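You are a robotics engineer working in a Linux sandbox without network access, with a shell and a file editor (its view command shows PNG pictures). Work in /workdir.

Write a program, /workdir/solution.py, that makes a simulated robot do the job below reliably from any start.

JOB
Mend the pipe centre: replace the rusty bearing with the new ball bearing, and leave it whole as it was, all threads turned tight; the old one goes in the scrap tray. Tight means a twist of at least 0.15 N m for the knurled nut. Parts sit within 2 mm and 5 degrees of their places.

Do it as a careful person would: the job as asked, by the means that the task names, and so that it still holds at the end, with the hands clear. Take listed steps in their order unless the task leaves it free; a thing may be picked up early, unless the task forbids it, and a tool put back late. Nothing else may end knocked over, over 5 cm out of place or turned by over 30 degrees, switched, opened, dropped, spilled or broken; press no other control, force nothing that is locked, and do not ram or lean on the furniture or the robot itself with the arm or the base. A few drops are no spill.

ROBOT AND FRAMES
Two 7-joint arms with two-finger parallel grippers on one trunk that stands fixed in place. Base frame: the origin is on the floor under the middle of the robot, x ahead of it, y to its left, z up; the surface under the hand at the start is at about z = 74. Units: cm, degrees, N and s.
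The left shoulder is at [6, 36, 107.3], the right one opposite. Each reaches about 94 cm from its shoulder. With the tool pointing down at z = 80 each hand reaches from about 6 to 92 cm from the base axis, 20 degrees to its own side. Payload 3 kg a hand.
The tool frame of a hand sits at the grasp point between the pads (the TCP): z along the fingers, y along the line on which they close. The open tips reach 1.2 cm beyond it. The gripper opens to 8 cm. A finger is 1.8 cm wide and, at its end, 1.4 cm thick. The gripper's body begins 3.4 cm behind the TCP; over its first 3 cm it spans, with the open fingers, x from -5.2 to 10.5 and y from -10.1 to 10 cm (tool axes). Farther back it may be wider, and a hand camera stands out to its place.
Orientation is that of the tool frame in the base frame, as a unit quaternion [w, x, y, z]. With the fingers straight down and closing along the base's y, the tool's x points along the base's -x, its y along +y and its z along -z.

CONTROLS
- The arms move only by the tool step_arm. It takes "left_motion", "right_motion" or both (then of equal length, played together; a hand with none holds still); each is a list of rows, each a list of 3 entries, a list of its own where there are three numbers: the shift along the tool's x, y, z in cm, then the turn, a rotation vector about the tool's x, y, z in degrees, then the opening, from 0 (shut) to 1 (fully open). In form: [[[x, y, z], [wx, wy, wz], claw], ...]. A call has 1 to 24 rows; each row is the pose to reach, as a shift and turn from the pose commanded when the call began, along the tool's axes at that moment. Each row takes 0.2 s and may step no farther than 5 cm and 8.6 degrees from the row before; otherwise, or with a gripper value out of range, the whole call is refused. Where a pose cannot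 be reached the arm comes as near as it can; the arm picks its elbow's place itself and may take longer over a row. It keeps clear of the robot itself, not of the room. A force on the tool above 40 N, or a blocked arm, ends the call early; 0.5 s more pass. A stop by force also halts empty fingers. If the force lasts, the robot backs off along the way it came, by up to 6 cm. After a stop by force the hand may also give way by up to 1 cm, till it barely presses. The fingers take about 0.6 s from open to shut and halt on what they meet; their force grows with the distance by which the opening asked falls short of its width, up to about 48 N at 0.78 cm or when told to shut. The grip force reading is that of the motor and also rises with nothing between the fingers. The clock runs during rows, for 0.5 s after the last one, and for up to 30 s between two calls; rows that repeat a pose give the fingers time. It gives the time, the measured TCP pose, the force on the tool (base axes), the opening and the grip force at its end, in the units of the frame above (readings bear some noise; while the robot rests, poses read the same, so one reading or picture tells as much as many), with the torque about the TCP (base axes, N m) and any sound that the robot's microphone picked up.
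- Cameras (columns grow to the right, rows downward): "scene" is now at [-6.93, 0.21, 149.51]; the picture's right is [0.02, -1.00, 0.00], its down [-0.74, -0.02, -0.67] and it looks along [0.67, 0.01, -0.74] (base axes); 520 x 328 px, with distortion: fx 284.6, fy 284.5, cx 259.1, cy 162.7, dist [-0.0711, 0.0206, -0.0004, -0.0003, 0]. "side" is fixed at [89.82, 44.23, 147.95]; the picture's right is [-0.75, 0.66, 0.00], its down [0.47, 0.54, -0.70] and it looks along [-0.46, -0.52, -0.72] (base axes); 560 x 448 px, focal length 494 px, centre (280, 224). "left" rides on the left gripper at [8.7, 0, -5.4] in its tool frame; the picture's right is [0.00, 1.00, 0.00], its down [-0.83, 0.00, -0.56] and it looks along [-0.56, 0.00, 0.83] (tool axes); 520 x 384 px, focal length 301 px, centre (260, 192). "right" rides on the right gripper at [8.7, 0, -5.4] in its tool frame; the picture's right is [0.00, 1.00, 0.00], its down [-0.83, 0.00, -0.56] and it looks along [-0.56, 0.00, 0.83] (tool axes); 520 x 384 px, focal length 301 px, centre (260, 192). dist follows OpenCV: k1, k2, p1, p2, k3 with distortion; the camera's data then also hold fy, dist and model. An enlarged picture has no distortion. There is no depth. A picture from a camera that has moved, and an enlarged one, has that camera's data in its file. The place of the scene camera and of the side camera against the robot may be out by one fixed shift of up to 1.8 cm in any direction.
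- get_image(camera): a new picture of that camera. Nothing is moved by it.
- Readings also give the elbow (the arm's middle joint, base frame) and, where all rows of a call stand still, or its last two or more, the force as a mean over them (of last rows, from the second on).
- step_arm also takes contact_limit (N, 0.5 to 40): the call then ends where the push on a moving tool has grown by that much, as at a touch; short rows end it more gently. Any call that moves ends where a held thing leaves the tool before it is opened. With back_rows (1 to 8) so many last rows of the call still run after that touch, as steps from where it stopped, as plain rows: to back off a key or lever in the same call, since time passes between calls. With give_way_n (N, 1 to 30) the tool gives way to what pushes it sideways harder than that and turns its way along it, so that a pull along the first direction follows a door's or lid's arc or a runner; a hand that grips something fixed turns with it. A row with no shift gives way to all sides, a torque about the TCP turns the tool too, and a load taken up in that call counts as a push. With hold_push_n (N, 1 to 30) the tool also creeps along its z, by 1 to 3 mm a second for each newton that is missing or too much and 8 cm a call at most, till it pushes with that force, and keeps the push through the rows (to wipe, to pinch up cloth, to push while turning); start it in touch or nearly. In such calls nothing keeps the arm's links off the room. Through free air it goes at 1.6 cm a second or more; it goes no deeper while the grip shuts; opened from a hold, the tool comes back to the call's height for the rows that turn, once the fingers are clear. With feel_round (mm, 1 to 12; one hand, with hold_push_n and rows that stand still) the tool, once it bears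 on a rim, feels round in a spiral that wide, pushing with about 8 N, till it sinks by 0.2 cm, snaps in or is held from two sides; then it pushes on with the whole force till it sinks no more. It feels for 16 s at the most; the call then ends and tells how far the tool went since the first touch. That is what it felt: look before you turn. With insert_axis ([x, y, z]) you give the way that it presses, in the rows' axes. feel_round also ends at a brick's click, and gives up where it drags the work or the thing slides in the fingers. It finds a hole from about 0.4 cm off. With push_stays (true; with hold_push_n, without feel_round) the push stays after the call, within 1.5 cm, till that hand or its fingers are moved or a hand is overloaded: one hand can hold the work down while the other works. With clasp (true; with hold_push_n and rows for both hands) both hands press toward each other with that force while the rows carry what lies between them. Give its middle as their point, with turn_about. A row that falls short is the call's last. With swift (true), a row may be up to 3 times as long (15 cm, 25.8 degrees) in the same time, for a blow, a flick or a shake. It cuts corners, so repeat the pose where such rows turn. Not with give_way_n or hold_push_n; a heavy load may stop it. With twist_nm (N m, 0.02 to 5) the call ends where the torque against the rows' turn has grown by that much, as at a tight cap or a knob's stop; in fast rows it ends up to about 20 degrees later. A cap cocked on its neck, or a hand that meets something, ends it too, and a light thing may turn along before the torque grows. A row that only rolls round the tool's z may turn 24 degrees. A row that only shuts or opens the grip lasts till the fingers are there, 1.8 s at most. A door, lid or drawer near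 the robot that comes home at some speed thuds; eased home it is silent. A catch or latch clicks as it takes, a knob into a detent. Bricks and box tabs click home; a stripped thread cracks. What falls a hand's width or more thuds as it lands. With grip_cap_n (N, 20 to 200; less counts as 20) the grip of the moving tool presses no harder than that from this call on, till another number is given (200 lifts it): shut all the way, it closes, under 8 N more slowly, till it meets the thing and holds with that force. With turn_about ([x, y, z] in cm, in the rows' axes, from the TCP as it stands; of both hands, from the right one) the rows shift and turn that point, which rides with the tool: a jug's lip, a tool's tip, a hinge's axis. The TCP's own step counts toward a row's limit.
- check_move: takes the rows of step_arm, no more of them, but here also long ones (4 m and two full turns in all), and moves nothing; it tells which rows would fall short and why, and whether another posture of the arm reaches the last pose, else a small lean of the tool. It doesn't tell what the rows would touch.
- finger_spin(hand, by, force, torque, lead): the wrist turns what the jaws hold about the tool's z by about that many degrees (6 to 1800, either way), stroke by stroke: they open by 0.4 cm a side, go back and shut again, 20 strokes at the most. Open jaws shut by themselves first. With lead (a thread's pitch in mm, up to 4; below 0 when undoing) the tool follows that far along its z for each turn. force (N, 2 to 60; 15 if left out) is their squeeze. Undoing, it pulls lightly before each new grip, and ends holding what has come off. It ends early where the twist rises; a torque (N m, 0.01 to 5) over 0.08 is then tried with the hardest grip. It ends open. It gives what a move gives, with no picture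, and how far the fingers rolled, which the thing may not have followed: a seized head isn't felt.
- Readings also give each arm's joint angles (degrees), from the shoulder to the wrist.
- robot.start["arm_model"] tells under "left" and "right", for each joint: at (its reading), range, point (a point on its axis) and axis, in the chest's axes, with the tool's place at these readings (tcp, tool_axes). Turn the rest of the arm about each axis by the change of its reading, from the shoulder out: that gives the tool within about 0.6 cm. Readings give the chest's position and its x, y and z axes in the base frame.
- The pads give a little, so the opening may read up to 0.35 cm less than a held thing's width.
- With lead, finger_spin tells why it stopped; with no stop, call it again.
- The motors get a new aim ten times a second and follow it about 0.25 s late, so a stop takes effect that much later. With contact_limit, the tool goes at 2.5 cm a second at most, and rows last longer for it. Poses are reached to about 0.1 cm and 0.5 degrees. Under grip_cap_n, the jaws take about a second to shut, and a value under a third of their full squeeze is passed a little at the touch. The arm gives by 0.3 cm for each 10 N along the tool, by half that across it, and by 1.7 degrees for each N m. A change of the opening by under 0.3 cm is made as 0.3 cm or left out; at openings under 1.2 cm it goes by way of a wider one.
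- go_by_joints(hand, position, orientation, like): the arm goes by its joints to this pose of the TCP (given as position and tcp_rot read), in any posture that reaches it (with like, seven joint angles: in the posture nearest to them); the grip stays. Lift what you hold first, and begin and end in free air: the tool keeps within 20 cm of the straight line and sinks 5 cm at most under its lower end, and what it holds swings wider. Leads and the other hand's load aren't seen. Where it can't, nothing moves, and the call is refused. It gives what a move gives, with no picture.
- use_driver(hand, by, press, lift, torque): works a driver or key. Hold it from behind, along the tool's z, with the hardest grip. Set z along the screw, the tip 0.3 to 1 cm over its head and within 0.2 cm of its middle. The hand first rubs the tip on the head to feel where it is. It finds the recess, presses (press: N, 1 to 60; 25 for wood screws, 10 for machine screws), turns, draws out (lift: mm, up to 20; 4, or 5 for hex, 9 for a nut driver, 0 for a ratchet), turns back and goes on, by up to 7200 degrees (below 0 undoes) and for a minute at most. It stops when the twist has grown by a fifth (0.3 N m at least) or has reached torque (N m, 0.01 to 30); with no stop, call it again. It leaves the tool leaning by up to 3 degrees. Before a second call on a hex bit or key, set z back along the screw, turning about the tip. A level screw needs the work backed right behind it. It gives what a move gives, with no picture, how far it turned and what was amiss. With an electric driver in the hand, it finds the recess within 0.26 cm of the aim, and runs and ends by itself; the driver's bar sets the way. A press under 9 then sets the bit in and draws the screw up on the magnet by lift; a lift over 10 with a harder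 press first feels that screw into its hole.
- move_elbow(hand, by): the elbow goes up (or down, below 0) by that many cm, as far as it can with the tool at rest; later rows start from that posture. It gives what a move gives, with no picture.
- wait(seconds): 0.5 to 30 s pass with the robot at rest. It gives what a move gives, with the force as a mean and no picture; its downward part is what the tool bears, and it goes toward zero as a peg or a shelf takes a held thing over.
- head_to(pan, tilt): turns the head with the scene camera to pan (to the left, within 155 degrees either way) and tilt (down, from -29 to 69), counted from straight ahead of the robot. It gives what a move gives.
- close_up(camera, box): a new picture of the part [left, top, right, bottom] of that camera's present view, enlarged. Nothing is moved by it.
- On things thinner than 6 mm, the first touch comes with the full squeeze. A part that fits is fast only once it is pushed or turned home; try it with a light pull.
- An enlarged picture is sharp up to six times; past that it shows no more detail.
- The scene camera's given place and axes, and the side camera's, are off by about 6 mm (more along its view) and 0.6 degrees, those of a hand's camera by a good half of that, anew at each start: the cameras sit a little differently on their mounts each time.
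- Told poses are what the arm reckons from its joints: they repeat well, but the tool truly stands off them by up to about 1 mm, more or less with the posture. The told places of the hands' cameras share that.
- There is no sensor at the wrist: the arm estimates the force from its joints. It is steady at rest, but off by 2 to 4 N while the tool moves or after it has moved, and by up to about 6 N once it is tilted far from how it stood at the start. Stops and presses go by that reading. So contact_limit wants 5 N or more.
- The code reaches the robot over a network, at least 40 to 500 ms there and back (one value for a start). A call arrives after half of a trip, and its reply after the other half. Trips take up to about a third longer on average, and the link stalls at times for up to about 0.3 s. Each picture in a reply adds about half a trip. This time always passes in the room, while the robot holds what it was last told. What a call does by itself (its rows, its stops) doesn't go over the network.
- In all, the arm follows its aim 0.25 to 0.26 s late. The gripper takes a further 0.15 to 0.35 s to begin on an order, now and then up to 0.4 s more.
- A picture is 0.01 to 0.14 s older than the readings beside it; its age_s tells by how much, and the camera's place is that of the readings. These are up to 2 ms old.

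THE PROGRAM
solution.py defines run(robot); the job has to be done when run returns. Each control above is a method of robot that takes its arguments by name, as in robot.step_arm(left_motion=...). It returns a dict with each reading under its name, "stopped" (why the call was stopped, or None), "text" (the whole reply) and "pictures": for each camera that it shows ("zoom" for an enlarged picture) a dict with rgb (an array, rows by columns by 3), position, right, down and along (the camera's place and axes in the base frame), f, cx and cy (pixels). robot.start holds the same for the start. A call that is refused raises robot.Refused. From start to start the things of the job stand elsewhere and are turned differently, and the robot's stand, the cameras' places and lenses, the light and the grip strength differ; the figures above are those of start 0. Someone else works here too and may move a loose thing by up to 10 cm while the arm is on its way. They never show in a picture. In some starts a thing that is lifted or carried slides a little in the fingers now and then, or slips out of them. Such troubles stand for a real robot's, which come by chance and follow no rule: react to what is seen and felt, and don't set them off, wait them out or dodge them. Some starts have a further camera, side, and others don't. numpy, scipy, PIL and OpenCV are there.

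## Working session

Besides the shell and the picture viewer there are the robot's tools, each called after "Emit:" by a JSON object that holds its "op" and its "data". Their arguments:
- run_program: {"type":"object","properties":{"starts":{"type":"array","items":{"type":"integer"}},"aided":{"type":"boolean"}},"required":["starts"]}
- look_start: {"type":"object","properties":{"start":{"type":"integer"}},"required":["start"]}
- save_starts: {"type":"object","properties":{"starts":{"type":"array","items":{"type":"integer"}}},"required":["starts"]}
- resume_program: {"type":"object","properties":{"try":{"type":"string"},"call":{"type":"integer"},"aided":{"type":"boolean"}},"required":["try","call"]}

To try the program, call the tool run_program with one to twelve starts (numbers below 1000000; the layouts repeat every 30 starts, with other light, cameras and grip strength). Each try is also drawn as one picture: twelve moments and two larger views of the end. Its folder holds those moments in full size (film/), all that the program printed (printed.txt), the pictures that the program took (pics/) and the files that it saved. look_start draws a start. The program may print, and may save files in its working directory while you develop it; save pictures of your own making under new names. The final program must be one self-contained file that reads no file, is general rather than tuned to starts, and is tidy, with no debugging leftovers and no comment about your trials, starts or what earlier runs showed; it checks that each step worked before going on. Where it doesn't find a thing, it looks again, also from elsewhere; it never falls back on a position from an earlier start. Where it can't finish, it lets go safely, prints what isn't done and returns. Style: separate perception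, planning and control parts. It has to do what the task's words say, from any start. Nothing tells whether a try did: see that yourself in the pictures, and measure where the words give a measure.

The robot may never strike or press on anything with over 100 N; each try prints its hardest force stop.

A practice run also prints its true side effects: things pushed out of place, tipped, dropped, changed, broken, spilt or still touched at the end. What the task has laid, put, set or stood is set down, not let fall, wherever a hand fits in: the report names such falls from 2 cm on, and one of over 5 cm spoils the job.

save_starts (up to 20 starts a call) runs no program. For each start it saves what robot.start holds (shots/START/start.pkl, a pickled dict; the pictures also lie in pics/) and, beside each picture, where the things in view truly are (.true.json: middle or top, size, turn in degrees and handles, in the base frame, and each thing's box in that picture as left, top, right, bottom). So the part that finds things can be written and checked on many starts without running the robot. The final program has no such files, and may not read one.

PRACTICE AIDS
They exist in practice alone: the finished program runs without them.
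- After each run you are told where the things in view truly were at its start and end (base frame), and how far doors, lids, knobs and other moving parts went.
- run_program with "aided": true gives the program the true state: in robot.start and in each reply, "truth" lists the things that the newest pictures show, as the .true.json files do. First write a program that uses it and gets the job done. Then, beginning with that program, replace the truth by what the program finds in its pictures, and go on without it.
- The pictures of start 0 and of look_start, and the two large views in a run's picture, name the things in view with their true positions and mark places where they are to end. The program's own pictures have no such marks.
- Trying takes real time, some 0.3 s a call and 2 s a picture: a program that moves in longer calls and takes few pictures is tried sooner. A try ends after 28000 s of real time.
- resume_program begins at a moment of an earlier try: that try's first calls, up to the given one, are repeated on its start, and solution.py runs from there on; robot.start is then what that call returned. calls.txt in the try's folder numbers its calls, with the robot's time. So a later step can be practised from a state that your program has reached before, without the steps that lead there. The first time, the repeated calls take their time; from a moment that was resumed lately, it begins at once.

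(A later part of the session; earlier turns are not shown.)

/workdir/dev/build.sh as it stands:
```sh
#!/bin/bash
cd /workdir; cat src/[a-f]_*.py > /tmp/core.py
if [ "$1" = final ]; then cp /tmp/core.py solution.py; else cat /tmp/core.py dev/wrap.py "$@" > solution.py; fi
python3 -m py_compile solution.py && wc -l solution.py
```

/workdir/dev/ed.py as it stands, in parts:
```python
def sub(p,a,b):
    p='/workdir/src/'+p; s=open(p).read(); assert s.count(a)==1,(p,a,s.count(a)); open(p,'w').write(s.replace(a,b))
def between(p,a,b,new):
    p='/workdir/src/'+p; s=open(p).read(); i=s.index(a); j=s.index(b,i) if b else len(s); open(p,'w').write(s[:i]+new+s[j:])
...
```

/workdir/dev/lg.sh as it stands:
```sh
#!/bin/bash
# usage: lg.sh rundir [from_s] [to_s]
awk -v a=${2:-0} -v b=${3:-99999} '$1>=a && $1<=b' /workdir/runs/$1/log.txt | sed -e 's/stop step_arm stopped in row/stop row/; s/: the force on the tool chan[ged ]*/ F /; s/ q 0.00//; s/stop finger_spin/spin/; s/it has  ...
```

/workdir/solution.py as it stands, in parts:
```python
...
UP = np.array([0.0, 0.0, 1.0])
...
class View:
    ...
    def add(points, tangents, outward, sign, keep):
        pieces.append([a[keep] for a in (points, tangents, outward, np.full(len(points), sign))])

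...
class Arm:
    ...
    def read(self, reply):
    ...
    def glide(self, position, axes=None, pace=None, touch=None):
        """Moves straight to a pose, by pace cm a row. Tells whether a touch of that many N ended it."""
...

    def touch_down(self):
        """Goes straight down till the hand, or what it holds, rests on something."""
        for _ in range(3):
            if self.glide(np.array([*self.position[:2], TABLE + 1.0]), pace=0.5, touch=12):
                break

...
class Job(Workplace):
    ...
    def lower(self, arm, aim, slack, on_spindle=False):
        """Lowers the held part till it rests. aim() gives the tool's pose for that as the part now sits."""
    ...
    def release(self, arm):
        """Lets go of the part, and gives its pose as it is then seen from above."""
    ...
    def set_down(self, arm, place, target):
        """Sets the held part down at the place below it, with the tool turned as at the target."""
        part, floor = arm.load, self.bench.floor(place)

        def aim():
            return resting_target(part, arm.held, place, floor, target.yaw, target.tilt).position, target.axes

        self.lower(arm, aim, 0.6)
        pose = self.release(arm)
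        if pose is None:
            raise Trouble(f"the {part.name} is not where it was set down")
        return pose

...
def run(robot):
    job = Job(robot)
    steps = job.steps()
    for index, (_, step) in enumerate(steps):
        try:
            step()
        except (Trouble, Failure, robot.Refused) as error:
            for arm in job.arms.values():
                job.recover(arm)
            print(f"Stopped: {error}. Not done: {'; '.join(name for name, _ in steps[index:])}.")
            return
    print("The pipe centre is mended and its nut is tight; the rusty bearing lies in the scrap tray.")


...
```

```bash
cd /workdir; for r in 020_start1 020_start10 020_start4 026_start94; do echo $r; grep -B2 -A1 "passed" runs/$r/log.txt | cut -c1-190; done; grep -h "load rusty" runs/03[01]*/log.txt | awk '$0 ~ /74\.[0-9]+ *\] lean/' | cut -c17-120 | head -30
```

```text
020_start1
 484.6 #198 p46 look r cone head [61.99 -0.02 82.89] lean 0.9 q 0.80 true [62.0, 0.0, 82.8] 0 
 487.6 #202 p47 look r knurled nut [48.08  4.   74.7 ] lean 0.0 q 0.94 true [48.1, 4.0, 74.7] 0 
 507.8 #211 p47   stop step_arm stopped in row 11 (right hand): the force on the tool passed [48.92, 4.02, 80.6] [-0.3, 1.5, -0.4] 2.46 
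 523.6 #218 p48   stop step_arm stopped in row 10 (right hand): the force on the tool change [45.97, 3.99, 75.96] [-0.5, 1.4, 2.8] 2.46 
020_start10
 424.7 #148 p33   stop step_arm stopped in row 2 (right hand): the force on the tool changed [47.34, -6.1, 80.49] [0.4, 0.4, -5.8] 4.98 
 426.4 #150 p34 load cone head [ 0.06 -0.03  0.22] [47.06 -6.07 80.41] lean 78.8 q 0.00 true [47.0, -6.0, 80.4] 79
 428.6 #152 p34   stop step_arm stopped in row 1 (right hand): the force on the tool passed  [47.22, -6.08, 80.57] [-5.0, -3.8, 2.6] 4.98 
 430.4 #154 p35 load cone head [ 0.07 -0.05  0.22] [47.04 -6.11 80.53] lean 79.3 q 0.00 true [47.0, -6.1, 80.5] 80
020_start4
 534.2 #204 p45 look r new bearing [46.94  1.13 74.5 ] lean 0.0 q 0.88 true [47.0, 1.1, 74.5] 0 
 536.8 #207 p46 look r new bearing [46.93  1.18 74.5 ] lean 0.0 q 0.80 true [47.0, 1.1, 74.5] 0 
 558.5 #216 p46   stop step_arm stopped in row 11 (right hand): the force on the tool passed [47.93, 1.22, 81.25] [2.9, 0.2, -3.0] 3.31 
 574.4 #223 p47   stop step_arm stopped in row 10 (right hand): the force on the tool change [46.94, 1.07, 76.51] [0.7, 0.5, -1.6] 3.28 
026_start94
 393.6 #124 p32   target [ 57.86 -17.74  77.28] -30 0 5.6
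 401.1 #127 p33 look r new bearing [ 57.84 -17.71  76.5 ] lean 0.0 q 0.92 true [57.8, -17.8, 76.5] 0 
 408.7 #131 p33   stop step_arm stopped in row 1 (right hand): the force on the tool passed  [57.91, -17.65, 77.3] [-1.3, 1.1, -0.9] 3.85 
 408.7 #131 p33 take !! the fingers missed the new bearing
load rusty bearing [0.   0.12 0.85] [60.38 24.6  74.93] lean 0.3 q 0.00 true [60.4, 24.5, 74.9] 0
load rusty bearing [ 0.01 -0.02  0.74] [54.83 30.59 74.93] lean 0.2 q 0.00 true [55.0, 30.7, 74.9] 0
load rusty bearing [-0.    0.01  0.84] [55.17 20.06 74.92] lean 0.2 q 0.00 true [55.2, 20.0, 74.9] 0
load rusty bearing [0.04 0.04 0.78] [55.17 14.83 74.91] lean 0.4 q 0.00 true [55.1, 14.8, 74.9] 0
load rusty bearing [ 0.   -0.05  0.84] [60.01 30.13 74.89] lean 0.2 q 0.00 true [60.0, 30.2, 74.9] 0
load rusty bearing [0.04 0.01 0.84] [55.28 20.31 74.96] lean 2.3 q 0.00 true [55.2, 20.3, 75.0] 2
load rusty bearing [ 0.06 -0.06  0.8 ] [60.3  15.04 74.93] lean 0.3 q 0.00 true [60.3, 15.1, 74.9] 0
load rusty bearing [-0.07 -0.07  0.86] [70.39 20.19 74.86] lean 0.6 q 0.00 true [70.4, 20.3, 74.9] 0
load rusty bearing [0.01 0.05 1.04] [55.   19.89 74.91] lean 0.1 q 0.00 true [54.9, 19.8, 74.9] 0
load rusty bearing [0.   0.06 0.76] [54.86 20.   74.93] lean 0.1 q 0.00 true [55.0, 19.9, 74.9] 0
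load rusty bearing [-0.03 -0.04  0.72] [60.26 25.08 74.96] lean 0.3 q 0.00 true [60.4, 25.1, 74.9] 0
load rusty bearing [ 0.08 -0.    0.86] [55.33 30.21 74.93] lean 0.6 q 0.00 true [55.2, 30.2, 74.9] 0
load rusty bearing [-0.03  0.06  0.9 ] [55.19 30.12 74.9 ] lean 0.4 q 0.00 true [55.3, 30.1, 74.9] 1
load rusty bearing [ 0.03 -0.02  0.87] [55.66 15.42 74.89] lean 0.0 q 0.00 true [55.7, 15.4, 74.9] 0
load rusty bearing [ 0.03 -0.13  0.77] [59.81 30.13 74.86] lean 0.1 q 0.00 true [59.9, 30.3, 74.9] 0
load rusty bearing [-0.02 -0.03  0.75] [59.97 25.13 74.91] lean 0.3 q 0.00 true [59.9, 25.2, 74.9] 0
load rusty bearing [-0.03  0.01  0.8 ] [55.08 29.88 74.89] lean 0.3 q 0.00 true [55.0, 29.8, 74.9] 0
load rusty bearing [ 0.   -0.04  0.85] [54.77 20.15 74.93] lean 0.3 q 0.00 true [54.9, 20.1, 74.9] 0
load rusty bearing [ 0.02 -0.04  0.76] [54.92 24.9  74.87] lean 0.0 q 0.00 true [54.9, 25.0, 74.9] 0
load rusty bearing [-0.1  -0.02  0.73] [60.05 19.86 74.99] lean 0.3 q 0.00 true [60.1, 19.9, 75.0] 0
```

```bash
cd /workdir; cat dev/ed.py; cat > /tmp/e.py <<'EOF'
exec(open('/workdir/dev/ed.py').read())
sub(F,"""        self.lower(arm, aim, 0.6)
        pose = self.release(arm)
""","""        self.lower(arm, aim, 0.6)
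        arm.ease_off()
        pose = self.release(arm)
""")
sub(E,"""    def touch_down(self):""","""    def ease_off(self):
        \"\"\"Takes back most of the push with which the hand bears on something.\"\"\"
        self.glide(self.position + 0.15 * UP)

    def touch_down(self):""")
sub(F,"except (Trouble, Failure, robot.Refused) as error:","except Exception as error:")
EOF
python3 /tmp/e.py; dev/build.sh; grep -n "ease_off\|except Exception" solution.py
```

```text
def sub(p,a,b):
    p='/workdir/src/'+p; s=open(p).read(); assert s.count(a)==1,(p,a,s.count(a)); open(p,'w').write(s.replace(a,b))
def between(p,a,b,new):
    p='/workdir/src/'+p; s=open(p).read(); i=s.index(a); j=s.index(b,i) if b else len(s); open(p,'w').write(s[:i]+new+s[j:])
A,B,C,D,E,F='a_head.py','b_fit.py','c_scene.py','d_plan.py','e_control.py','f_job.py'
1767 solution.py
1092:    def ease_off(self):
1504:        arm.ease_off()
1700:        except Exception as error:
```

Emit:
{"op": "run_program", "data": {"starts": [240,241,242,243,244,245,246,247,252,253,254,250], "aided": true}}

```text
start 240: the program ran to its end; ended at 680 s after 207 calls; force stops 1, the hardest at 40 N; side effects: none; picture: runs/032_start240/film.png
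truly, at the start (base frame, cm): ball bearing middle [63.5, -29.0, 76.5], turned -91.0 degrees; cone head middle [57.0, -5.0, 82.8], turned -90.0 degrees; knurled nut middle [57.0, -5.0, 86.3], turned -90.0 degrees; scrap top [55.0, 20.0, 74.4], turned -87.0 degrees; bearing carton middle [63.5, -29.0, 75.0], turned -97.0 degrees; scrap tray middle [55.0, 20.0, 75.4], turned -87.0 degrees; leaflet middle [82.9, -1.8, 87.3], turned -86.0 degrees
truly, at the end (base frame, cm): ball bearing middle [57.0, -5.0, 83.1], turned -90.0 degrees; cone head middle [57.0, -5.0, 82.8], turned -91.0 degrees; knurled nut middle [57.0, -5.0, 86.3], turned 74.0 degrees; rusty bearing middle [55.2, 20.0, 74.9], turned -89.0 degrees; scrap top [55.0, 20.0, 74.4], turned -87.0 degrees; bearing carton middle [63.5, -29.0, 75.0], turned -97.0 degrees; scrap tray middle [55.0, 20.0, 75.4], turned -87.0 degrees
The pipe centre is mended and its nut is tight; the rusty bearing lies in the scrap tray.
calls 207 pics 48 real 373 ['wist 0.58']

start 241: the program ran to its end; ended at 941 s after 333 calls; force stops 0; side effects: none; picture: runs/032_start241/film.png
truly, at the start (base frame, cm): ball bearing middle [55.2, -10.2, 76.5], turned -79.0 degrees; cone head middle [62.0, 0.0, 82.8], turned -90.0 degrees; knurled nut middle [62.0, 0.0, 86.3], turned -90.0 degrees; scrap top [60.0, 25.0, 74.4], turned -87.0 degrees; bearing carton middle [55.2, -10.2, 75.0], turned -85.0 degrees; scrap tray middle [60.0, 25.0, 75.4], turned -87.0 degrees; leaflet middle [79.6, -7.7, 87.3], turned -81.0 degrees
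truly, at the end (base frame, cm): ball bearing middle [62.0, 0.0, 83.1], turned -94.0 degrees; cone head middle [62.0, 0.0, 82.8], turned -91.0 degrees; knurled nut middle [62.0, 0.0, 86.3], turned 14.0 degrees; rusty bearing middle [60.3, 24.8, 74.9], turned -135.0 degrees; scrap top [60.0, 25.0, 74.4], turned -87.0 degrees; scrap tray middle [60.0, 25.0, 75.4], turned -87.0 degrees
Trying again: the knurled nut slipped out of the fingers.
Trying again: the knurled nut slipped out of the fingers.
Trying again: the rusty bearing slipped out of the fingers.
The pipe centre is mended and its nut is tight; the rusty bearing lies in the scrap tray.
calls 333 pics 64 real 487 ['wist 0.42']

start 242: the program ran to its end; ended at 773 s after 237 calls; force stops 0; side effects: none; picture: runs/032_start242/film.png
truly, at the start (base frame, cm): ball bearing middle [43.5, -4.4, 76.5], turned -90.0 degrees; cone head middle [57.0, 5.0, 82.8], turned -90.0 degrees; knurled nut middle [57.0, 5.0, 86.3], turned -90.0 degrees; scrap top [55.0, 30.0, 74.4], turned -87.0 degrees; scrap tray middle [55.0, 30.0, 75.4], turned -87.0 degrees; leaflet middle [78.8, 12.8, 87.3], turned -92.0 degrees; lid middle [92.0, -45.0, 89.3], turned -90.0 degrees; bearing carton middle [43.5, -4.4, 75.0], turned -96.0 degrees
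truly, at the end (base frame, cm): ball bearing middle [57.0, 5.0, 83.1], turned -91.0 degrees; cone head middle [57.1, 5.0, 82.8], turned -91.0 degrees; knurled nut middle [57.0, 5.0, 86.3], turned 88.0 degrees; rusty bearing middle [55.2, 29.8, 74.9], turned -90.0 degrees; scrap top [55.0, 30.0, 74.4], turned -87.0 degrees; scrap tray middle [55.0, 30.0, 75.4], turned -87.0 degrees
Trying again: the knurled nut is not where it was.
The pipe centre is mended and its nut is tight; the rusty bearing lies in the scrap tray.
calls 237 pics 52 real 398 ['wist 0.45']

start 243: the program ran to its end; ended at 774 s after 219 calls; force stops 0; side effects: none; picture: runs/032_start243/film.png
truly, at the start (base frame, cm): ball bearing middle [58.8, -15.4, 76.5], turned -69.0 degrees; cone head middle [57.0, 5.0, 82.8], turned -90.0 degrees; knurled nut middle [57.0, 5.0, 86.3], turned -90.0 degrees; scrap top [55.0, 30.0, 74.4], turned -87.0 degrees; bearing carton middle [58.8, -15.4, 75.0], turned -75.0 degrees; scrap tray middle [55.0, 30.0, 75.4], turned -87.0 degrees; leaflet middle [86.4, 12.9, 87.3], turned -76.0 degrees
truly, at the end (base frame, cm): ball bearing middle [57.0, 5.0, 83.1], turned -70.0 degrees; cone head middle [57.0, 5.0, 82.8], turned -90.0 degrees; knurled nut middle [57.0, 5.0, 86.3], turned 85.0 degrees; rusty bearing middle [55.0, 30.3, 74.9], turned -91.0 degrees; scrap top [55.0, 30.0, 74.4], turned -87.0 degrees; scrap tray middle [55.0, 30.0, 75.4], turned -87.0 degrees; bearing carton middle [58.8, -15.4, 75.0], turned -75.0 degrees
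The pipe centre is mended and its nut is tight; the rusty bearing lies in the scrap tray.
calls 219 pics 48 real 392 ['wist 0.42']

start 244: the program ran to its end; ended at 830 s after 229 calls; force stops 0; side effects: none; picture: runs/032_start244/film.png
truly, at the start (base frame, cm): ball bearing middle [57.8, -17.7, 76.5], turned -73.0 degrees; cone head middle [57.0, -5.0, 82.8], turned -90.0 degrees; knurled nut middle [57.0, -5.0, 86.3], turned -90.0 degrees; scrap top [55.0, 20.0, 74.4], turned -87.0 degrees; scrap tray middle [55.0, 20.0, 75.4], turned -87.0 degrees; bearing carton middle [57.8, -17.7, 75.0], turned -79.0 degrees; leaflet middle [78.4, -15.6, 87.3], turned -78.0 degrees
truly, at the end (base frame, cm): ball bearing middle [57.0, -5.0, 83.1], turned -44.0 degrees; cone head middle [57.0, -5.0, 82.8], turned -95.0 degrees; knurled nut middle [57.0, -5.0, 86.3], turned -141.0 degrees; rusty bearing middle [54.9, 19.9, 74.9], turned -90.0 degrees; scrap top [55.0, 19.9, 74.4], turned -87.0 degrees; scrap tray middle [55.0, 19.9, 75.4], turned -87.0 degrees; bearing carton middle [57.8, -17.7, 75.0], turned -79.0 degrees
Trying again: the knurled nut slipped out of the fingers.
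The pipe centre is mended and its nut is tight; the rusty bearing lies in the scrap tray.
calls 229 pics 50 real 442 ['wist 0.4']

start 245: the program ran to its end; ended at 707 s after 207 calls; force stops 0; side effects: none; picture: runs/032_start245/film.png
truly, at the start (base frame, cm): ball bearing middle [55.9, -24.7, 76.5], turned -123.0 degrees; cone head middle [57.0, -10.0, 82.8], turned -90.0 degrees; knurled nut middle [57.0, -10.0, 86.3], turned -90.0 degrees; scrap top [55.0, 15.0, 74.4], turned -87.0 degrees; bearing carton middle [55.9, -24.7, 75.0], turned -129.0 degrees; scrap tray middle [55.0, 15.0, 75.4], turned -87.0 degrees; leaflet middle [84.3, -6.3, 87.3], turned -97.0 degrees
truly, at the end (base frame, cm): ball bearing middle [57.0, -10.0, 83.1], turned -122.0 degrees; cone head middle [57.0, -9.9, 82.8], turned -90.0 degrees; knurled nut middle [57.0, -10.0, 86.3], turned 74.0 degrees; rusty bearing middle [54.9, 14.6, 74.9], turned -90.0 degrees; scrap top [55.0, 14.9, 74.4], turned -87.0 degrees; bearing carton middle [55.9, -24.7, 75.0], turned -129.0 degrees; scrap tray middle [55.0, 14.9, 75.4], turned -87.0 degrees
The pipe centre is mended and its nut is tight; the rusty bearing lies in the scrap tray.
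calls 207 pics 48 real 386 ['wist 0.26']

start 246: the program ran to its end; ended at 712 s after 229 calls; force stops 0; side effects: none; picture: runs/032_start246/film.png
truly, at the start (base frame, cm): ball bearing middle [58.6, -14.1, 76.5], turned -102.0 degrees; cone head middle [62.0, 5.0, 82.8], turned -90.0 degrees; knurled nut middle [62.0, 5.0, 86.3], turned -90.0 degrees; scrap top [60.0, 30.0, 74.4], turned -87.0 degrees; bearing carton middle [58.6, -14.1, 75.0], turned -108.0 degrees; scrap tray middle [60.0, 30.0, 75.4], turned -87.0 degrees; leaflet middle [88.6, 6.0, 87.3], turned -70.0 degrees
truly, at the end (base frame, cm): ball bearing middle [62.0, 5.0, 83.1], turned -103.0 degrees; cone head middle [62.0, 5.0, 82.8], turned -83.0 degrees; knurled nut middle [62.0, 5.0, 86.3], turned 74.0 degrees; rusty bearing middle [60.5, 30.1, 74.9], turned -84.0 degrees; scrap top [60.0, 29.8, 74.4], turned -87.0 degrees; scrap tray middle [60.0, 29.8, 75.4], turned -87.0 degrees; bearing carton middle [58.6, -14.1, 75.0], turned -108.0 degrees
Trying again: the cone head slipped out of the fingers.
The pipe centre is mended and its nut is tight; the rusty bearing lies in the scrap tray.
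calls 229 pics 50 real 392 ['wist 0.33']

start 247: the program ran to its end; ended at 944 s after 269 calls; force stops 0; side effects: none; picture: runs/032_start247/film.png
truly, at the start (base frame, cm): ball bearing middle [60.6, -20.9, 76.5], turned -102.0 degrees; cone head middle [62.0, 0.0, 82.8], turned -90.0 degrees; knurled nut middle [62.0, 0.0, 86.3], turned -90.0 degrees; scrap top [60.0, 25.0, 74.4], turned -87.0 degrees; bearing carton middle [60.6, -20.9, 75.0], turned -108.0 degrees; scrap tray middle [60.0, 25.0, 75.4], turned -87.0 degrees; lid middle [97.0, -50.0, 89.3], turned -90.0 degrees
truly, at the end (base frame, cm): ball bearing middle [62.0, 0.0, 83.1], turned -103.0 degrees; cone head middle [62.0, 0.0, 82.8], turned -87.0 degrees; knurled nut middle [62.0, 0.0, 86.3], turned -138.0 degrees; rusty bearing middle [59.8, 25.1, 74.9], turned -97.0 degrees; scrap top [60.0, 25.0, 74.4], turned -87.0 degrees; scrap tray middle [60.0, 25.0, 75.4], turned -87.0 degrees; bearing carton middle [60.6, -20.9, 75.0], turned -108.0 degrees
Trying again: the cone head is not where it was.
Trying again: the cone head slipped out of the fingers.
The pipe centre is mended and its nut is tight; the rusty bearing lies in the scrap tray.
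calls 269 pics 57 real 482 ['wist 0.34']

start 252: the program ran to its end; ended at 751 s after 247 calls; force stops 0; side effects: none; picture: runs/032_start252/film.png
truly, at the start (base frame, cm): ball bearing middle [71.1, -20.8, 76.5], turned -114.0 degrees; cone head middle [62.0, -10.0, 82.8], turned -90.0 degrees; knurled nut middle [62.0, -10.0, 86.3], turned -90.0 degrees; scrap top [60.0, 15.0, 74.4], turned -87.0 degrees; scrap tray middle [60.0, 15.0, 75.4], turned -87.0 degrees; bearing carton middle [71.1, -20.8, 75.0], turned -120.0 degrees; leaflet middle [89.2, -2.5, 87.3], turned -86.0 degrees
truly, at the end (base frame, cm): ball bearing middle [62.0, -10.0, 83.1], turned -115.0 degrees; cone head middle [62.0, -9.9, 82.8], turned -90.0 degrees; knurled nut middle [62.0, -10.0, 86.3], turned 95.0 degrees; rusty bearing middle [60.4, 15.4, 74.9], turned -90.0 degrees; scrap top [60.0, 15.4, 74.4], turned -87.0 degrees; scrap tray middle [60.0, 15.4, 75.4], turned -87.0 degrees
Trying again: the fingers missed the knurled nut.
Trying again: the knurled nut is not where it was.
The pipe centre is mended and its nut is tight; the rusty bearing lies in the scrap tray.
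calls 247 pics 53 real 407 ['wist 0.4']

start 253: the program ran to its end; ended at 728 s after 216 calls; force stops 0; side effects: none; picture: runs/032_start253/film.png
truly, at the start (base frame, cm): ball bearing middle [74.3, -29.1, 76.5], turned -98.0 degrees; cone head middle [72.0, -5.0, 82.8], turned -90.0 degrees; knurled nut middle [72.0, -5.0, 86.3], turned -90.0 degrees; scrap top [70.0, 20.0, 74.4], turned -87.0 degrees; scrap tray middle [70.0, 20.0, 75.4], turned -87.0 degrees; bearing carton middle [74.3, -29.1, 75.0], turned -104.0 degrees; leaflet middle [94.9, -6.0, 87.3], turned -98.0 degrees
truly, at the end (base frame, cm): ball bearing middle [72.0, -5.0, 83.1], turned -97.0 degrees; cone head middle [72.0, -5.0, 82.8], turned -90.0 degrees; knurled nut middle [72.0, -5.0, 86.3], turned 87.0 degrees; rusty bearing middle [70.2, 19.9, 74.9], turned -89.0 degrees; scrap top [70.0, 20.0, 74.4], turned -87.0 degrees
The pipe centre is mended and its nut is tight; the rusty bearing lies in the scrap tray.
calls 216 pics 48 real 359 ['wist 0.4']

start 254: the program ran to its end; ended at 704 s after 211 calls; force stops 1, the hardest at 40 N; side effects: none; picture: runs/032_start254/film.png
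truly, at the start (base frame, cm): ball bearing middle [44.2, -20.4, 76.5], turned -88.0 degrees; cone head middle [57.0, -10.0, 82.8], turned -90.0 degrees; knurled nut middle [57.0, -10.0, 86.3], turned -90.0 degrees; scrap top [55.0, 15.0, 74.4], turned -87.0 degrees; scrap tray middle [55.0, 15.0, 75.4], turned -87.0 degrees; bearing carton middle [44.2, -20.4, 75.0], turned -94.0 degrees; leaflet middle [87.1, -5.4, 87.3], turned -93.0 degrees
truly, at the end (base frame, cm): ball bearing middle [57.0, -10.0, 83.1], turned -89.0 degrees; cone head middle [57.0, -10.0, 82.8], turned -90.0 degrees; knurled nut middle [57.0, -10.0, 86.3], turned 90.0 degrees; rusty bearing middle [55.5, 15.1, 74.9], turned -90.0 degrees; scrap top [55.0, 15.0, 74.4], turned -87.0 degrees; bearing carton middle [44.2, -20.4, 75.0], turned -94.0 degrees; scrap tray middle [55.0, 15.0, 75.4], turned -87.0 degrees
The pipe centre is mended and its nut is tight; the rusty bearing lies in the scrap tray.
calls 211 pics 48 real 365 ['wist 0.41']

start 250: the program ran to its end; ended at 869 s after 321 calls; force stops 0; side effects: none; picture: runs/032_start250/film.png
truly, at the start (base frame, cm): ball bearing middle [45.2, -22.3, 76.5], turned -122.0 degrees; cone head middle [57.0, 0.0, 82.8], turned -90.0 degrees; knurled nut middle [57.0, 0.0, 86.3], turned -90.0 degrees; scrap top [55.0, 25.0, 74.4], turned -87.0 degrees; bearing carton middle [45.2, -22.3, 75.0], turned -128.0 degrees; scrap tray middle [55.0, 25.0, 75.4], turned -87.0 degrees; leaflet middle [76.9, -9.7, 87.3], turned -78.0 degrees
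truly, at the end (base frame, cm): ball bearing middle [57.0, 0.0, 83.1], turned -130.0 degrees; cone head middle [57.0, 0.0, 82.8], turned -135.0 degrees; knurled nut middle [57.0, 0.0, 86.3], turned -21.0 degrees; rusty bearing middle [54.9, 24.9, 74.9], turned -90.0 degrees; scrap top [55.0, 25.0, 74.4], turned -87.0 degrees; bearing carton middle [45.2, -22.3, 75.0], turned -128.0 degrees; scrap tray middle [55.0, 25.0, 75.4], turned -87.0 degrees
Trying again: the knurled nut slipped out of the fingers.
Trying again: the knurled nut is not where it was.
The pipe centre is mended and its nut is tight; the rusty bearing lies in the scrap tray.
calls 321 pics 66 real 464 ['wist 0.42']
```

```bash
cd /workdir; for r in 032_start240 032_start254; do echo $r; grep -B3 -A1 "passed" runs/$r/log.txt | cut -c1-190; done; echo; W=150 dev/lg.sh 032_start252 500 700; grep -h "load rusty" runs/032*/log.txt | awk '$0 ~ /7[45]\.[0-9]* *\] lean/' | cut -c17-120
```

```text
032_start240
 253.8 # 49 p16 took knurled nut 2.46 [-19, 34, 53, 115, -36, 49, -196]
 261.4 # 53 p18 load knurled nut [-0.   -0.04  0.52] [41.06 -9.12 89.56] lean 0.3 q 0.00 true [41.0, -9.1, 89.6] 0
 273.8 # 60 p19 load knurled nut [ 0.02 -0.04  0.5 ] [41.07 -9.1  74.72] lean 0.3 q 0.00 true [41.0, -9.0, 74.7] 0
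 276.4 # 62 p19   stop step_arm stopped in row 1 (right hand): the force on the tool passed  [41.08, -9.1, 75.22] [0.9, -1.0, -0.1] 4.17 
 278.1 # 64 p20 look r knurled nut [41.11 -9.07 74.7 ] lean 0.0 q 0.92 true [41.0, -9.0, 74.7] 0 
032_start254
 347.1 #102 p26 took rusty bearing 3.4 [8, 19, 19, 122, -9, 40, 33]
 347.1 #103 p27 load rusty bearing [ 0.05 -0.01  0.83] [56.96 -9.95 89.21] lean 0.2 q 0.00 true [57.0, -10.0, 89.2] 0
 368.6 #113 p29 load rusty bearing [ 0.04 -0.02  0.82] [55.46 15.19 74.89] lean 0.1 q 0.00 true [55.5, 15.2, 74.9] 0
 371.4 #115 p29   stop step_arm stopped in row 1 (right hand): the force on the tool passed  [55.49, 15.1, 75.62] [-0.7, -1.2, 0.3] 5.61 
 373.3 #117 p30 look r rusty bearing [55.48 15.19 74.9 ] lean 0.0 q 0.99 true [55.5, 15.1, 74.9] 0 

 503.1 #200 p46 look r nut [ 41.16 -15.37 74.7 ] lean 0.0 q 0.95 true [41.1, -15.4, 74.7] 0 
 503.1 #200 p46 search done nut
 505.0 #203 p47 look r nut [ 41.12 -15.37 74.7 ] lean 0.0 q 0.96 true [41.1, -15.4, 74.7] 0 
 505.0 #204 p47 target [ 41.12 -15.37 75.35] -15 0 4.694
 513.6 #208 p48 look r nut [ 41.14 -15.37 74.7 ] lean 0.0 q 0.94 true [41.1, -15.4, 74.7] 0 
 522.0 #213 p48 took nut 2.5 [9, 21, 15, 151, -30, 10, 68]
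 529.8 #216 p49 load nut [-0.03 0.04 0.67] [62.01 -9.97 89.45] lean 0.7 true [62.0, -10.0, 89.5] 1
 536.9 #220 p49 stop row 8 (right hand) F [61.99, -10.02, 87.9] [0.3, -0.8, 1.2] 2.47 
 538.5 #222 p50 load nut [-0.02 0.04 0.68] [62.01 -9.98 87.22] lean 0.2 true [62.0, -10.0, 87.2] 0
 605.1 #223 p50 spin [62.0, -10.07, 87.56] [-0.4, -0.3, -0.5] 3.98 1010.0
 669.2 #224 p50 spin [61.98, -10.07, 87.3] [-0.3, 0.0, -0.7] 3.89 900.0
load rusty bearing [ 0.05 -0.    0.78] [55.29 19.93 74.89] lean 0.2 q 0.00 true [55.2, 20.0, 74.9] 0
load rusty bearing [ 0.08 -0.    0.8 ] [60.18 24.71 74.9 ] lean 0.2 q 0.00 true [60.3, 24.8, 74.9] 0
load rusty bearing [ 0.02 -0.06  0.84] [55.18 29.73 74.9 ] lean 0.3 q 0.00 true [55.3, 29.8, 74.9] 0
load rusty bearing [-0.    0.07  0.82] [54.86 30.41 74.9 ] lean 0.3 q 0.00 true [55.0, 30.3, 74.9] 0
load rusty bearing [-0.06  0.02  0.78] [54.96 20.04 74.91] lean 0.4 q 0.00 true [55.0, 20.0, 74.9] 0
load rusty bearing [0.07 0.03 0.84] [54.84 14.8  74.87] lean 0.2 q 0.00 true [54.9, 14.8, 74.9] 0
load rusty bearing [-0.01 -0.04  0.76] [60.41 30.22 74.9 ] lean 0.1 q 0.00 true [60.5, 30.2, 74.9] 0
load rusty bearing [-0.02 -0.08  0.83] [59.86 25.03 74.92] lean 0.1 q 0.00 true [59.8, 25.1, 74.9] 0
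load rusty bearing [-0.02 -0.04  0.86] [54.89 24.96 75.06] lean 5.5 q 0.00 true [54.9, 25.0, 75.0] 5
load rusty bearing [0.01 0.05 0.73] [60.31 15.1  74.94] lean 0.3 q 0.00 true [60.3, 15.1, 74.9] 0
load rusty bearing [-0.07 -0.01  0.75] [70.13 19.93 74.89] lean 0.6 q 0.00 true [70.3, 19.9, 74.9] 0
load rusty bearing [ 0.04 -0.02  0.82] [55.46 15.19 74.89] lean 0.1 q 0.00 true [55.5, 15.2, 74.9] 0
```

```bash
cd /workdir; W=150 dev/lg.sh 032_start252 455 504; cat > /tmp/e.py <<'EOF'
exec(open('/workdir/dev/ed.py').read())
between(E,"    def ease_off(self):","    def touch_down(self):",'''    def ease_off(self):
        """Lifts the hand by a hair, so that the finger tips no longer bear on anything."""
        clear = self.position + 0.15 * UP
        for _ in range(4):
            if self.position[2] < clear[2] - 0.06:
                self.glide(clear)

''')
EOF
python3 /tmp/e.py; dev/build.sh
```

```text
 455.9 #172 p41 look r cone [62.01 -9.93 82.89] lean 0.6 q 0.89 true [62.0, -9.9, 82.8] 0 
 459.4 #176 p42 look r nut [ 46.07 -13.9 74.7 ] lean 0.0 q 0.96 true [46.1, -13.9, 74.7] 0 
 467.8 #181 p43 look r nut [ 46.1 -13.9 74.7] lean 0.0 q 0.88 true [46.1, -13.9, 74.7] 0 
 475.3 #185 p43 take !! the fingers missed the nut
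 488.4 #192 p44 look r nut None true [41.1, -15.4, 74.7] 0 guess [ 46.1 -13.9 74.7]
 488.4 #192 p44 take !! the nut is not where it was
 503.1 #200 p46 look r nut [ 41.16 -15.37 74.7 ] lean 0.0 q 0.95 true [41.1, -15.4, 74.7] 0 
 503.1 #200 p46 search done nut
1770 solution.py
```

Emit:
{"op": "run_program", "data": {"starts": [270,271,272,273,274,275,276,277,278,279,281,284], "aided": true}}

```text
start 270: the program ran to its end; ended at 795 s after 226 calls; force stops 0; side effects: none; picture: runs/033_start270/film.png
truly, at the start (base frame, cm): ball bearing middle [63.5, -29.0, 76.5], turned -91.0 degrees; cone head middle [57.0, -5.0, 82.8], turned -90.0 degrees; knurled nut middle [57.0, -5.0, 86.3], turned -90.0 degrees; scrap top [55.0, 20.0, 74.4], turned -87.0 degrees; scrap tray middle [55.0, 20.0, 75.4], turned -87.0 degrees; bearing carton middle [63.5, -29.0, 75.0], turned -97.0 degrees; leaflet middle [82.9, -1.8, 87.3], turned -86.0 degrees
truly, at the end (base frame, cm): ball bearing middle [57.0, -5.0, 83.1], turned -90.0 degrees; cone head middle [57.0, -5.0, 82.8], turned -82.0 degrees; knurled nut middle [57.0, -5.0, 86.3], turned 74.0 degrees; rusty bearing middle [54.6, 19.5, 74.9], turned -90.0 degrees; scrap top [55.0, 20.0, 74.4], turned -87.0 degrees; bearing carton middle [63.5, -29.0, 75.0], turned -97.0 degrees; scrap tray middle [55.0, 20.0, 75.4], turned -87.0 degrees
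Trying again: the cone head is not where it was.
The pipe centre is mended and its nut is tight; the rusty bearing lies in the scrap tray.
calls 226 pics 52 real 412 ['wist 0.35']

start 271: the program ran to its end; ended at 831 s after 251 calls; force stops 0; side effects: none; picture: runs/033_start271/film.png
truly, at the start (base frame, cm): ball bearing middle [55.2, -10.2, 76.5], turned -79.0 degrees; cone head middle [62.0, 0.0, 82.8], turned -90.0 degrees; knurled nut middle [62.0, 0.0, 86.3], turned -90.0 degrees; scrap top [60.0, 25.0, 74.4], turned -87.0 degrees; leaflet middle [79.6, -7.7, 87.3], turned -81.0 degrees; bearing carton middle [55.2, -10.2, 75.0], turned -85.0 degrees; scrap tray middle [60.0, 25.0, 75.4], turned -87.0 degrees
truly, at the end (base frame, cm): ball bearing middle [62.0, 0.0, 83.1], turned -95.0 degrees; cone head middle [62.0, 0.0, 82.8], turned -98.0 degrees; knurled nut middle [62.0, 0.0, 86.3], turned -75.0 degrees; rusty bearing middle [60.2, 25.6, 74.9], turned -96.0 degrees; scrap top [60.0, 25.0, 74.4], turned -87.0 degrees; scrap tray middle [60.0, 25.0, 75.4], turned -87.0 degrees
Trying again: the fingers missed the knurled nut.
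Trying again: the knurled nut is not where it was.
The pipe centre is mended and its nut is tight; the rusty bearing lies in the scrap tray.
calls 251 pics 53 real 426 ['wist 0.39']

start 272: the program ran to its end; ended at 681 s after 217 calls; force stops 0; side effects: none; picture: runs/033_start272/film.png
truly, at the start (base frame, cm): ball bearing middle [43.5, -4.4, 76.5], turned -90.0 degrees; cone head middle [57.0, 5.0, 82.8], turned -90.0 degrees; knurled nut middle [57.0, 5.0, 86.3], turned -90.0 degrees; scrap top [55.0, 30.0, 74.4], turned -87.0 degrees; bearing carton middle [43.5, -4.4, 75.0], turned -96.0 degrees; scrap tray middle [55.0, 30.0, 75.4], turned -87.0 degrees; leaflet middle [78.8, 12.8, 87.3], turned -92.0 degrees
truly, at the end (base frame, cm): ball bearing middle [57.0, 5.0, 83.1], turned -90.0 degrees; cone head middle [57.0, 5.0, 82.8], turned -90.0 degrees; knurled nut middle [57.0, 5.0, 86.3], turned 89.0 degrees; rusty bearing middle [54.9, 29.9, 74.9], turned -90.0 degrees; scrap top [55.0, 30.0, 74.4], turned -87.0 degrees; scrap tray middle [55.0, 30.0, 75.4], turned -87.0 degrees
The pipe centre is mended and its nut is tight; the rusty bearing lies in the scrap tray.
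calls 217 pics 48 real 345 ['wist 0.39']

start 273: the program ran to its end; ended at 723 s after 233 calls; force stops 0; side effects: none; picture: runs/033_start273/film.png
truly, at the start (base frame, cm): ball bearing middle [58.8, -15.4, 76.5], turned -69.0 degrees; cone head middle [57.0, 5.0, 82.8], turned -90.0 degrees; knurled nut middle [57.0, 5.0, 86.3], turned -90.0 degrees; scrap top [55.0, 30.0, 74.4], turned -87.0 degrees; bearing carton middle [58.8, -15.4, 75.0], turned -75.0 degrees; scrap tray middle [55.0, 30.0, 75.4], turned -87.0 degrees; lid middle [92.0, -45.0, 89.3], turned -90.0 degrees; penetrating oil can middle [92.0, -45.0, 82.1], turned -90.0 degrees
truly, at the end (base frame, cm): ball bearing middle [57.0, 5.0, 83.1], turned -74.0 degrees; cone head middle [57.0, 5.0, 82.8], turned -75.0 degrees; knurled nut middle [57.0, 5.0, 86.3], turned 74.0 degrees; rusty bearing middle [54.8, 30.1, 74.9], turned -90.0 degrees; scrap top [55.0, 30.0, 74.4], turned -87.0 degrees; scrap tray middle [55.0, 30.0, 75.4], turned -87.0 degrees; bearing carton middle [58.8, -15.4, 75.0], turned -75.0 degrees
Trying again: the cone head is not where it was.
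The pipe centre is mended and its nut is tight; the rusty bearing lies in the scrap tray.
calls 233 pics 52 real 398 ['wist 0.41']

start 274: the program ran to its end; ended at 722 s after 234 calls; force stops 0; side effects: none; picture: runs/033_start274/film.png
truly, at the start (base frame, cm): ball bearing middle [57.8, -17.8, 76.5], turned -73.0 degrees; cone head middle [57.0, -5.0, 82.8], turned -90.0 degrees; knurled nut middle [57.0, -5.0, 86.3], turned -90.0 degrees; scrap top [55.0, 20.0, 74.4], turned -87.0 degrees; bearing carton middle [57.8, -17.8, 75.0], turned -79.0 degrees; leaflet middle [78.4, -15.6, 87.3], turned -78.0 degrees; scrap tray middle [55.0, 20.0, 75.4], turned -87.0 degrees
truly, at the end (base frame, cm): ball bearing middle [57.0, -5.0, 83.1], turned -45.0 degrees; cone head middle [56.9, -5.0, 82.8], turned -105.0 degrees; knurled nut middle [57.0, -5.0, 86.3], turned 74.0 degrees; rusty bearing middle [55.3, 20.0, 74.9], turned -91.0 degrees; scrap top [55.0, 20.0, 74.4], turned -87.0 degrees; scrap tray middle [55.0, 20.0, 75.4], turned -87.0 degrees; bearing carton middle [57.8, -17.8, 75.0], turned -79.0 degrees
Trying again: the new bearing slipped out of the fingers.
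The pipe centre is mended and its nut is tight; the rusty bearing lies in the scrap tray.
calls 234 pics 52 real 413 ['wist 0.48']

start 275: the program ran to its end; ended at 840 s after 265 calls; force stops 0; side effects: none; picture: runs/033_start275/film.png
truly, at the start (base frame, cm): ball bearing middle [55.9, -24.7, 76.5], turned -123.0 degrees; cone head middle [57.0, -10.0, 82.8], turned -90.0 degrees; knurled nut middle [57.0, -10.0, 86.3], turned -90.0 degrees; scrap top [55.0, 15.0, 74.4], turned -87.0 degrees; bearing carton middle [55.9, -24.7, 75.0], turned -129.0 degrees; scrap tray middle [55.0, 15.0, 75.4], turned -87.0 degrees; leaflet middle [84.3, -6.3, 87.3], turned -97.0 degrees
truly, at the end (base frame, cm): ball bearing middle [57.0, -10.0, 83.1], turned -123.0 degrees; cone head middle [57.0, -10.0, 82.8], turned -91.0 degrees; knurled nut middle [57.0, -10.0, 86.3], turned 74.0 degrees; rusty bearing middle [54.4, 15.0, 74.9], turned 113.0 degrees; scrap top [55.0, 15.0, 74.4], turned -87.0 degrees; bearing carton middle [55.9, -24.7, 75.0], turned -129.0 degrees; scrap tray middle [55.0, 15.0, 75.4], turned -87.0 degrees
Trying again: the rusty bearing slipped out of the fingers.
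Trying again: the rusty bearing slipped out of the fingers.
The pipe centre is mended and its nut is tight; the rusty bearing lies in the scrap tray.
calls 265 pics 55 real 454 ['wist 0.61']

start 276: the program ran to its end; ended at 767 s after 219 calls; force stops 0; side effects: none; picture: runs/033_start276/film.png
truly, at the start (base frame, cm): ball bearing middle [58.6, -14.2, 76.5], turned -102.0 degrees; cone head middle [62.0, 5.0, 82.8], turned -90.0 degrees; knurled nut middle [62.0, 5.0, 86.3], turned -90.0 degrees; scrap top [60.0, 30.0, 74.4], turned -87.0 degrees; bearing carton middle [58.6, -14.2, 75.0], turned -108.0 degrees; scrap tray middle [60.0, 30.0, 75.4], turned -87.0 degrees; lid middle [97.0, -45.0, 89.3], turned -90.0 degrees
truly, at the end (base frame, cm): ball bearing middle [62.0, 5.0, 83.1], turned -102.0 degrees; cone head middle [62.0, 5.0, 82.8], turned -90.0 degrees; knurled nut middle [62.0, 5.0, 86.3], turned 60.0 degrees; rusty bearing middle [60.2, 30.4, 74.9], turned -90.0 degrees; scrap top [60.0, 30.0, 74.4], turned -87.0 degrees; scrap tray middle [60.0, 30.0, 75.4], turned -87.0 degrees; bearing carton middle [58.6, -14.2, 75.0], turned -108.0 degrees
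The pipe centre is mended and its nut is tight; the rusty bearing lies in the scrap tray.
calls 219 pics 48 real 388 ['wist 0.48']

start 277: the program ran to its end; ended at 710 s after 226 calls; force stops 0; side effects: none; picture: runs/033_start277/film.png
truly, at the start (base frame, cm): ball bearing middle [60.6, -20.9, 76.5], turned -102.0 degrees; cone head middle [62.0, 0.0, 82.8], turned -90.0 degrees; knurled nut middle [62.0, 0.0, 86.3], turned -90.0 degrees; scrap top [60.0, 25.0, 74.4], turned -87.0 degrees; scrap tray middle [60.0, 25.0, 75.4], turned -87.0 degrees; bearing carton middle [60.6, -20.9, 75.0], turned -108.0 degrees
truly, at the end (base frame, cm): ball bearing middle [62.0, 0.0, 83.1], turned -106.0 degrees; cone head middle [62.0, 0.0, 82.8], turned -90.0 degrees; knurled nut middle [62.0, 0.0, 86.3], turned 74.0 degrees; rusty bearing middle [60.2, 25.2, 74.9], turned -90.0 degrees; scrap top [60.0, 25.0, 74.4], turned -87.0 degrees; scrap tray middle [60.0, 25.0, 75.4], turned -87.0 degrees; bearing carton middle [60.6, -20.9, 75.0], turned -108.0 degrees
The pipe centre is mended and its nut is tight; the rusty bearing lies in the scrap tray.
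calls 226 pics 48 real 389 ['wist 0.53']

start 278: the program ran to its end; ended at 725 s after 213 calls; force stops 0; side effects: none; picture: runs/033_start278/film.png
truly, at the start (base frame, cm): ball bearing middle [58.7, -14.2, 76.5], turned -107.0 degrees; cone head middle [57.0, 5.0, 82.8], turned -90.0 degrees; knurled nut middle [57.0, 5.0, 86.3], turned -90.0 degrees; scrap top [55.0, 30.0, 74.4], turned -87.0 degrees; scrap tray middle [55.0, 30.0, 75.4], turned -87.0 degrees; bearing carton middle [58.7, -14.2, 75.0], turned -113.0 degrees; leaflet middle [83.4, -8.0, 87.3], turned -99.0 degrees
truly, at the end (base frame, cm): ball bearing middle [57.0, 5.0, 83.1], turned -108.0 degrees; cone head middle [57.0, 5.0, 82.8], turned -91.0 degrees; knurled nut middle [57.0, 5.0, 86.3], turned -103.0 degrees; rusty bearing middle [55.1, 30.1, 74.9], turned -90.0 degrees; scrap top [55.0, 30.0, 74.4], turned -87.0 degrees; scrap tray middle [55.0, 30.0, 75.4], turned -87.0 degrees; bearing carton middle [58.7, -14.2, 75.0], turned -113.0 degrees
The pipe centre is mended and its nut is tight; the rusty bearing lies in the scrap tray.
calls 213 pics 48 real 370 ['wist 0.44']

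start 279: the program ran to its end; ended at 695 s after 222 calls; force stops 0; side effects: none; picture: runs/033_start279/film.png
truly, at the start (base frame, cm): ball bearing middle [41.5, -21.1, 76.5], turned -69.0 degrees; cone head middle [57.0, -5.0, 82.8], turned -90.0 degrees; knurled nut middle [57.0, -5.0, 86.3], turned -90.0 degrees; scrap top [55.0, 20.0, 74.4], turned -87.0 degrees; leaflet middle [81.9, 7.1, 87.3], turned -102.0 degrees; scrap tray middle [55.0, 20.0, 75.4], turned -87.0 degrees; bearing carton middle [41.5, -21.1, 75.0], turned -75.0 degrees
truly, at the end (base frame, cm): ball bearing middle [57.0, -5.0, 83.1], turned -68.0 degrees; cone head middle [57.0, -5.0, 82.8], turned -90.0 degrees; knurled nut middle [57.0, -5.0, 86.3], turned 86.0 degrees; rusty bearing middle [55.1, 20.1, 74.9], turned -89.0 degrees; scrap top [55.0, 20.0, 74.4], turned -87.0 degrees; bearing carton middle [41.5, -21.1, 75.0], turned -75.0 degrees; scrap tray middle [55.0, 20.0, 75.4], turned -87.0 degrees
The pipe centre is mended and its nut is tight; the rusty bearing lies in the scrap tray.
calls 222 pics 48 real 351 ['wist 0.4']

start 281: the program ran to its end; ended at 745 s after 213 calls; force stops 0; side effects: none; picture: runs/033_start281/film.png
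truly, at the start (base frame, cm): ball bearing middle [59.4, -28.0, 76.5], turned -126.0 degrees; cone head middle [62.0, -5.0, 82.8], turned -90.0 degrees; knurled nut middle [62.0, -5.0, 86.3], turned -90.0 degrees; scrap top [60.0, 20.0, 74.4], turned -87.0 degrees; bearing carton middle [59.4, -28.0, 75.0], turned -132.0 degrees; scrap tray middle [60.0, 20.0, 75.4], turned -87.0 degrees
truly, at the end (base frame, cm): ball bearing middle [62.0, -5.0, 83.1], turned -127.0 degrees; cone head middle [62.0, -5.0, 82.8], turned -135.0 degrees; knurled nut middle [62.0, -5.0, 86.3], turned 74.0 degrees; rusty bearing middle [59.2, 20.0, 74.9], turned -89.0 degrees; scrap top [60.0, 20.0, 74.4], turned -87.0 degrees; bearing carton middle [59.4, -28.0, 75.0], turned -132.0 degrees; scrap tray middle [60.0, 20.0, 75.4], turned -87.0 degrees
The pipe centre is mended and its nut is tight; the rusty bearing lies in the scrap tray.
calls 213 pics 48 real 397 ['wist 0.36']

start 284: the program ran to its end; ended at 738 s after 231 calls; force stops 0; side effects: none; picture: runs/033_start284/film.png
truly, at the start (base frame, cm): ball bearing middle [44.2, -20.4, 76.5], turned -88.0 degrees; cone head middle [57.0, -10.0, 82.8], turned -90.0 degrees; knurled nut middle [57.0, -10.0, 86.3], turned -90.0 degrees; scrap top [55.0, 15.0, 74.4], turned -87.0 degrees; scrap tray middle [55.0, 15.0, 75.4], turned -87.0 degrees; bearing carton middle [44.2, -20.4, 75.0], turned -94.0 degrees
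truly, at the end (base frame, cm): ball bearing middle [57.0, -10.0, 83.1], turned -88.0 degrees; cone head middle [57.0, -10.0, 82.8], turned -89.0 degrees; knurled nut middle [57.0, -10.0, 86.3], turned -75.0 degrees; rusty bearing middle [55.2, 15.2, 74.9], turned -90.0 degrees; scrap top [55.0, 15.0, 74.4], turned -87.0 degrees; bearing carton middle [44.2, -20.4, 75.0], turned -94.0 degrees; scrap tray middle [55.0, 15.0, 75.4], turned -87.0 degrees
Trying again: the knurled nut is not where it was.
The pipe centre is mended and its nut is tight; the rusty bearing lies in the scrap tray.
calls 231 pics 53 real 383 ['wist 0.48']
```

```bash
cd /workdir; dev/build.sh final; awk 'length>110' solution.py | wc -l; python3 - <<'EOF'
import ast,re,collections
s=open('/workdir/solution.py').read(); t=ast.parse(s)
words=collections.Counter(re.findall(r'[A-Za-z_]\w*',s))
defs=set()
for n in ast.walk(t):
    if isinstance(n,(ast.FunctionDef,ast.ClassDef)): defs.add(n.name)
    if isinstance(n,ast.Name) and isinstance(n.ctx,ast.Store): defs.add(n.id)
    if isinstance(n,ast.arg): defs.add(n.arg)
    if isinstance(n,ast.Attribute) and isinstance(n.ctx,ast.Store): defs.add(n.attr)
    if isinstance(n,ast.alias): defs.add((n.asname or n.name))
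print('once:',[d for d in defs if words[d]<2])
EOF
grep -n -i "truth\|open(\|pickle\|debug\|trial\|start [0-9]" solution.py; grep -n "print(" solution.py; md5sum solution.py
```

```text
1708 solution.py
0
once: []
1653:                print(f"Trying again: {trouble}.")
1706:            print(f"Stopped: {error}. Not done: {'; '.join(name for name, _ in steps[index:])}.")
1708:    print("The pipe centre is mended and its nut is tight; the rusty bearing lies in the scrap tray.")
ea68123f2629ecd22773d2e7b12828dc  solution.py
```

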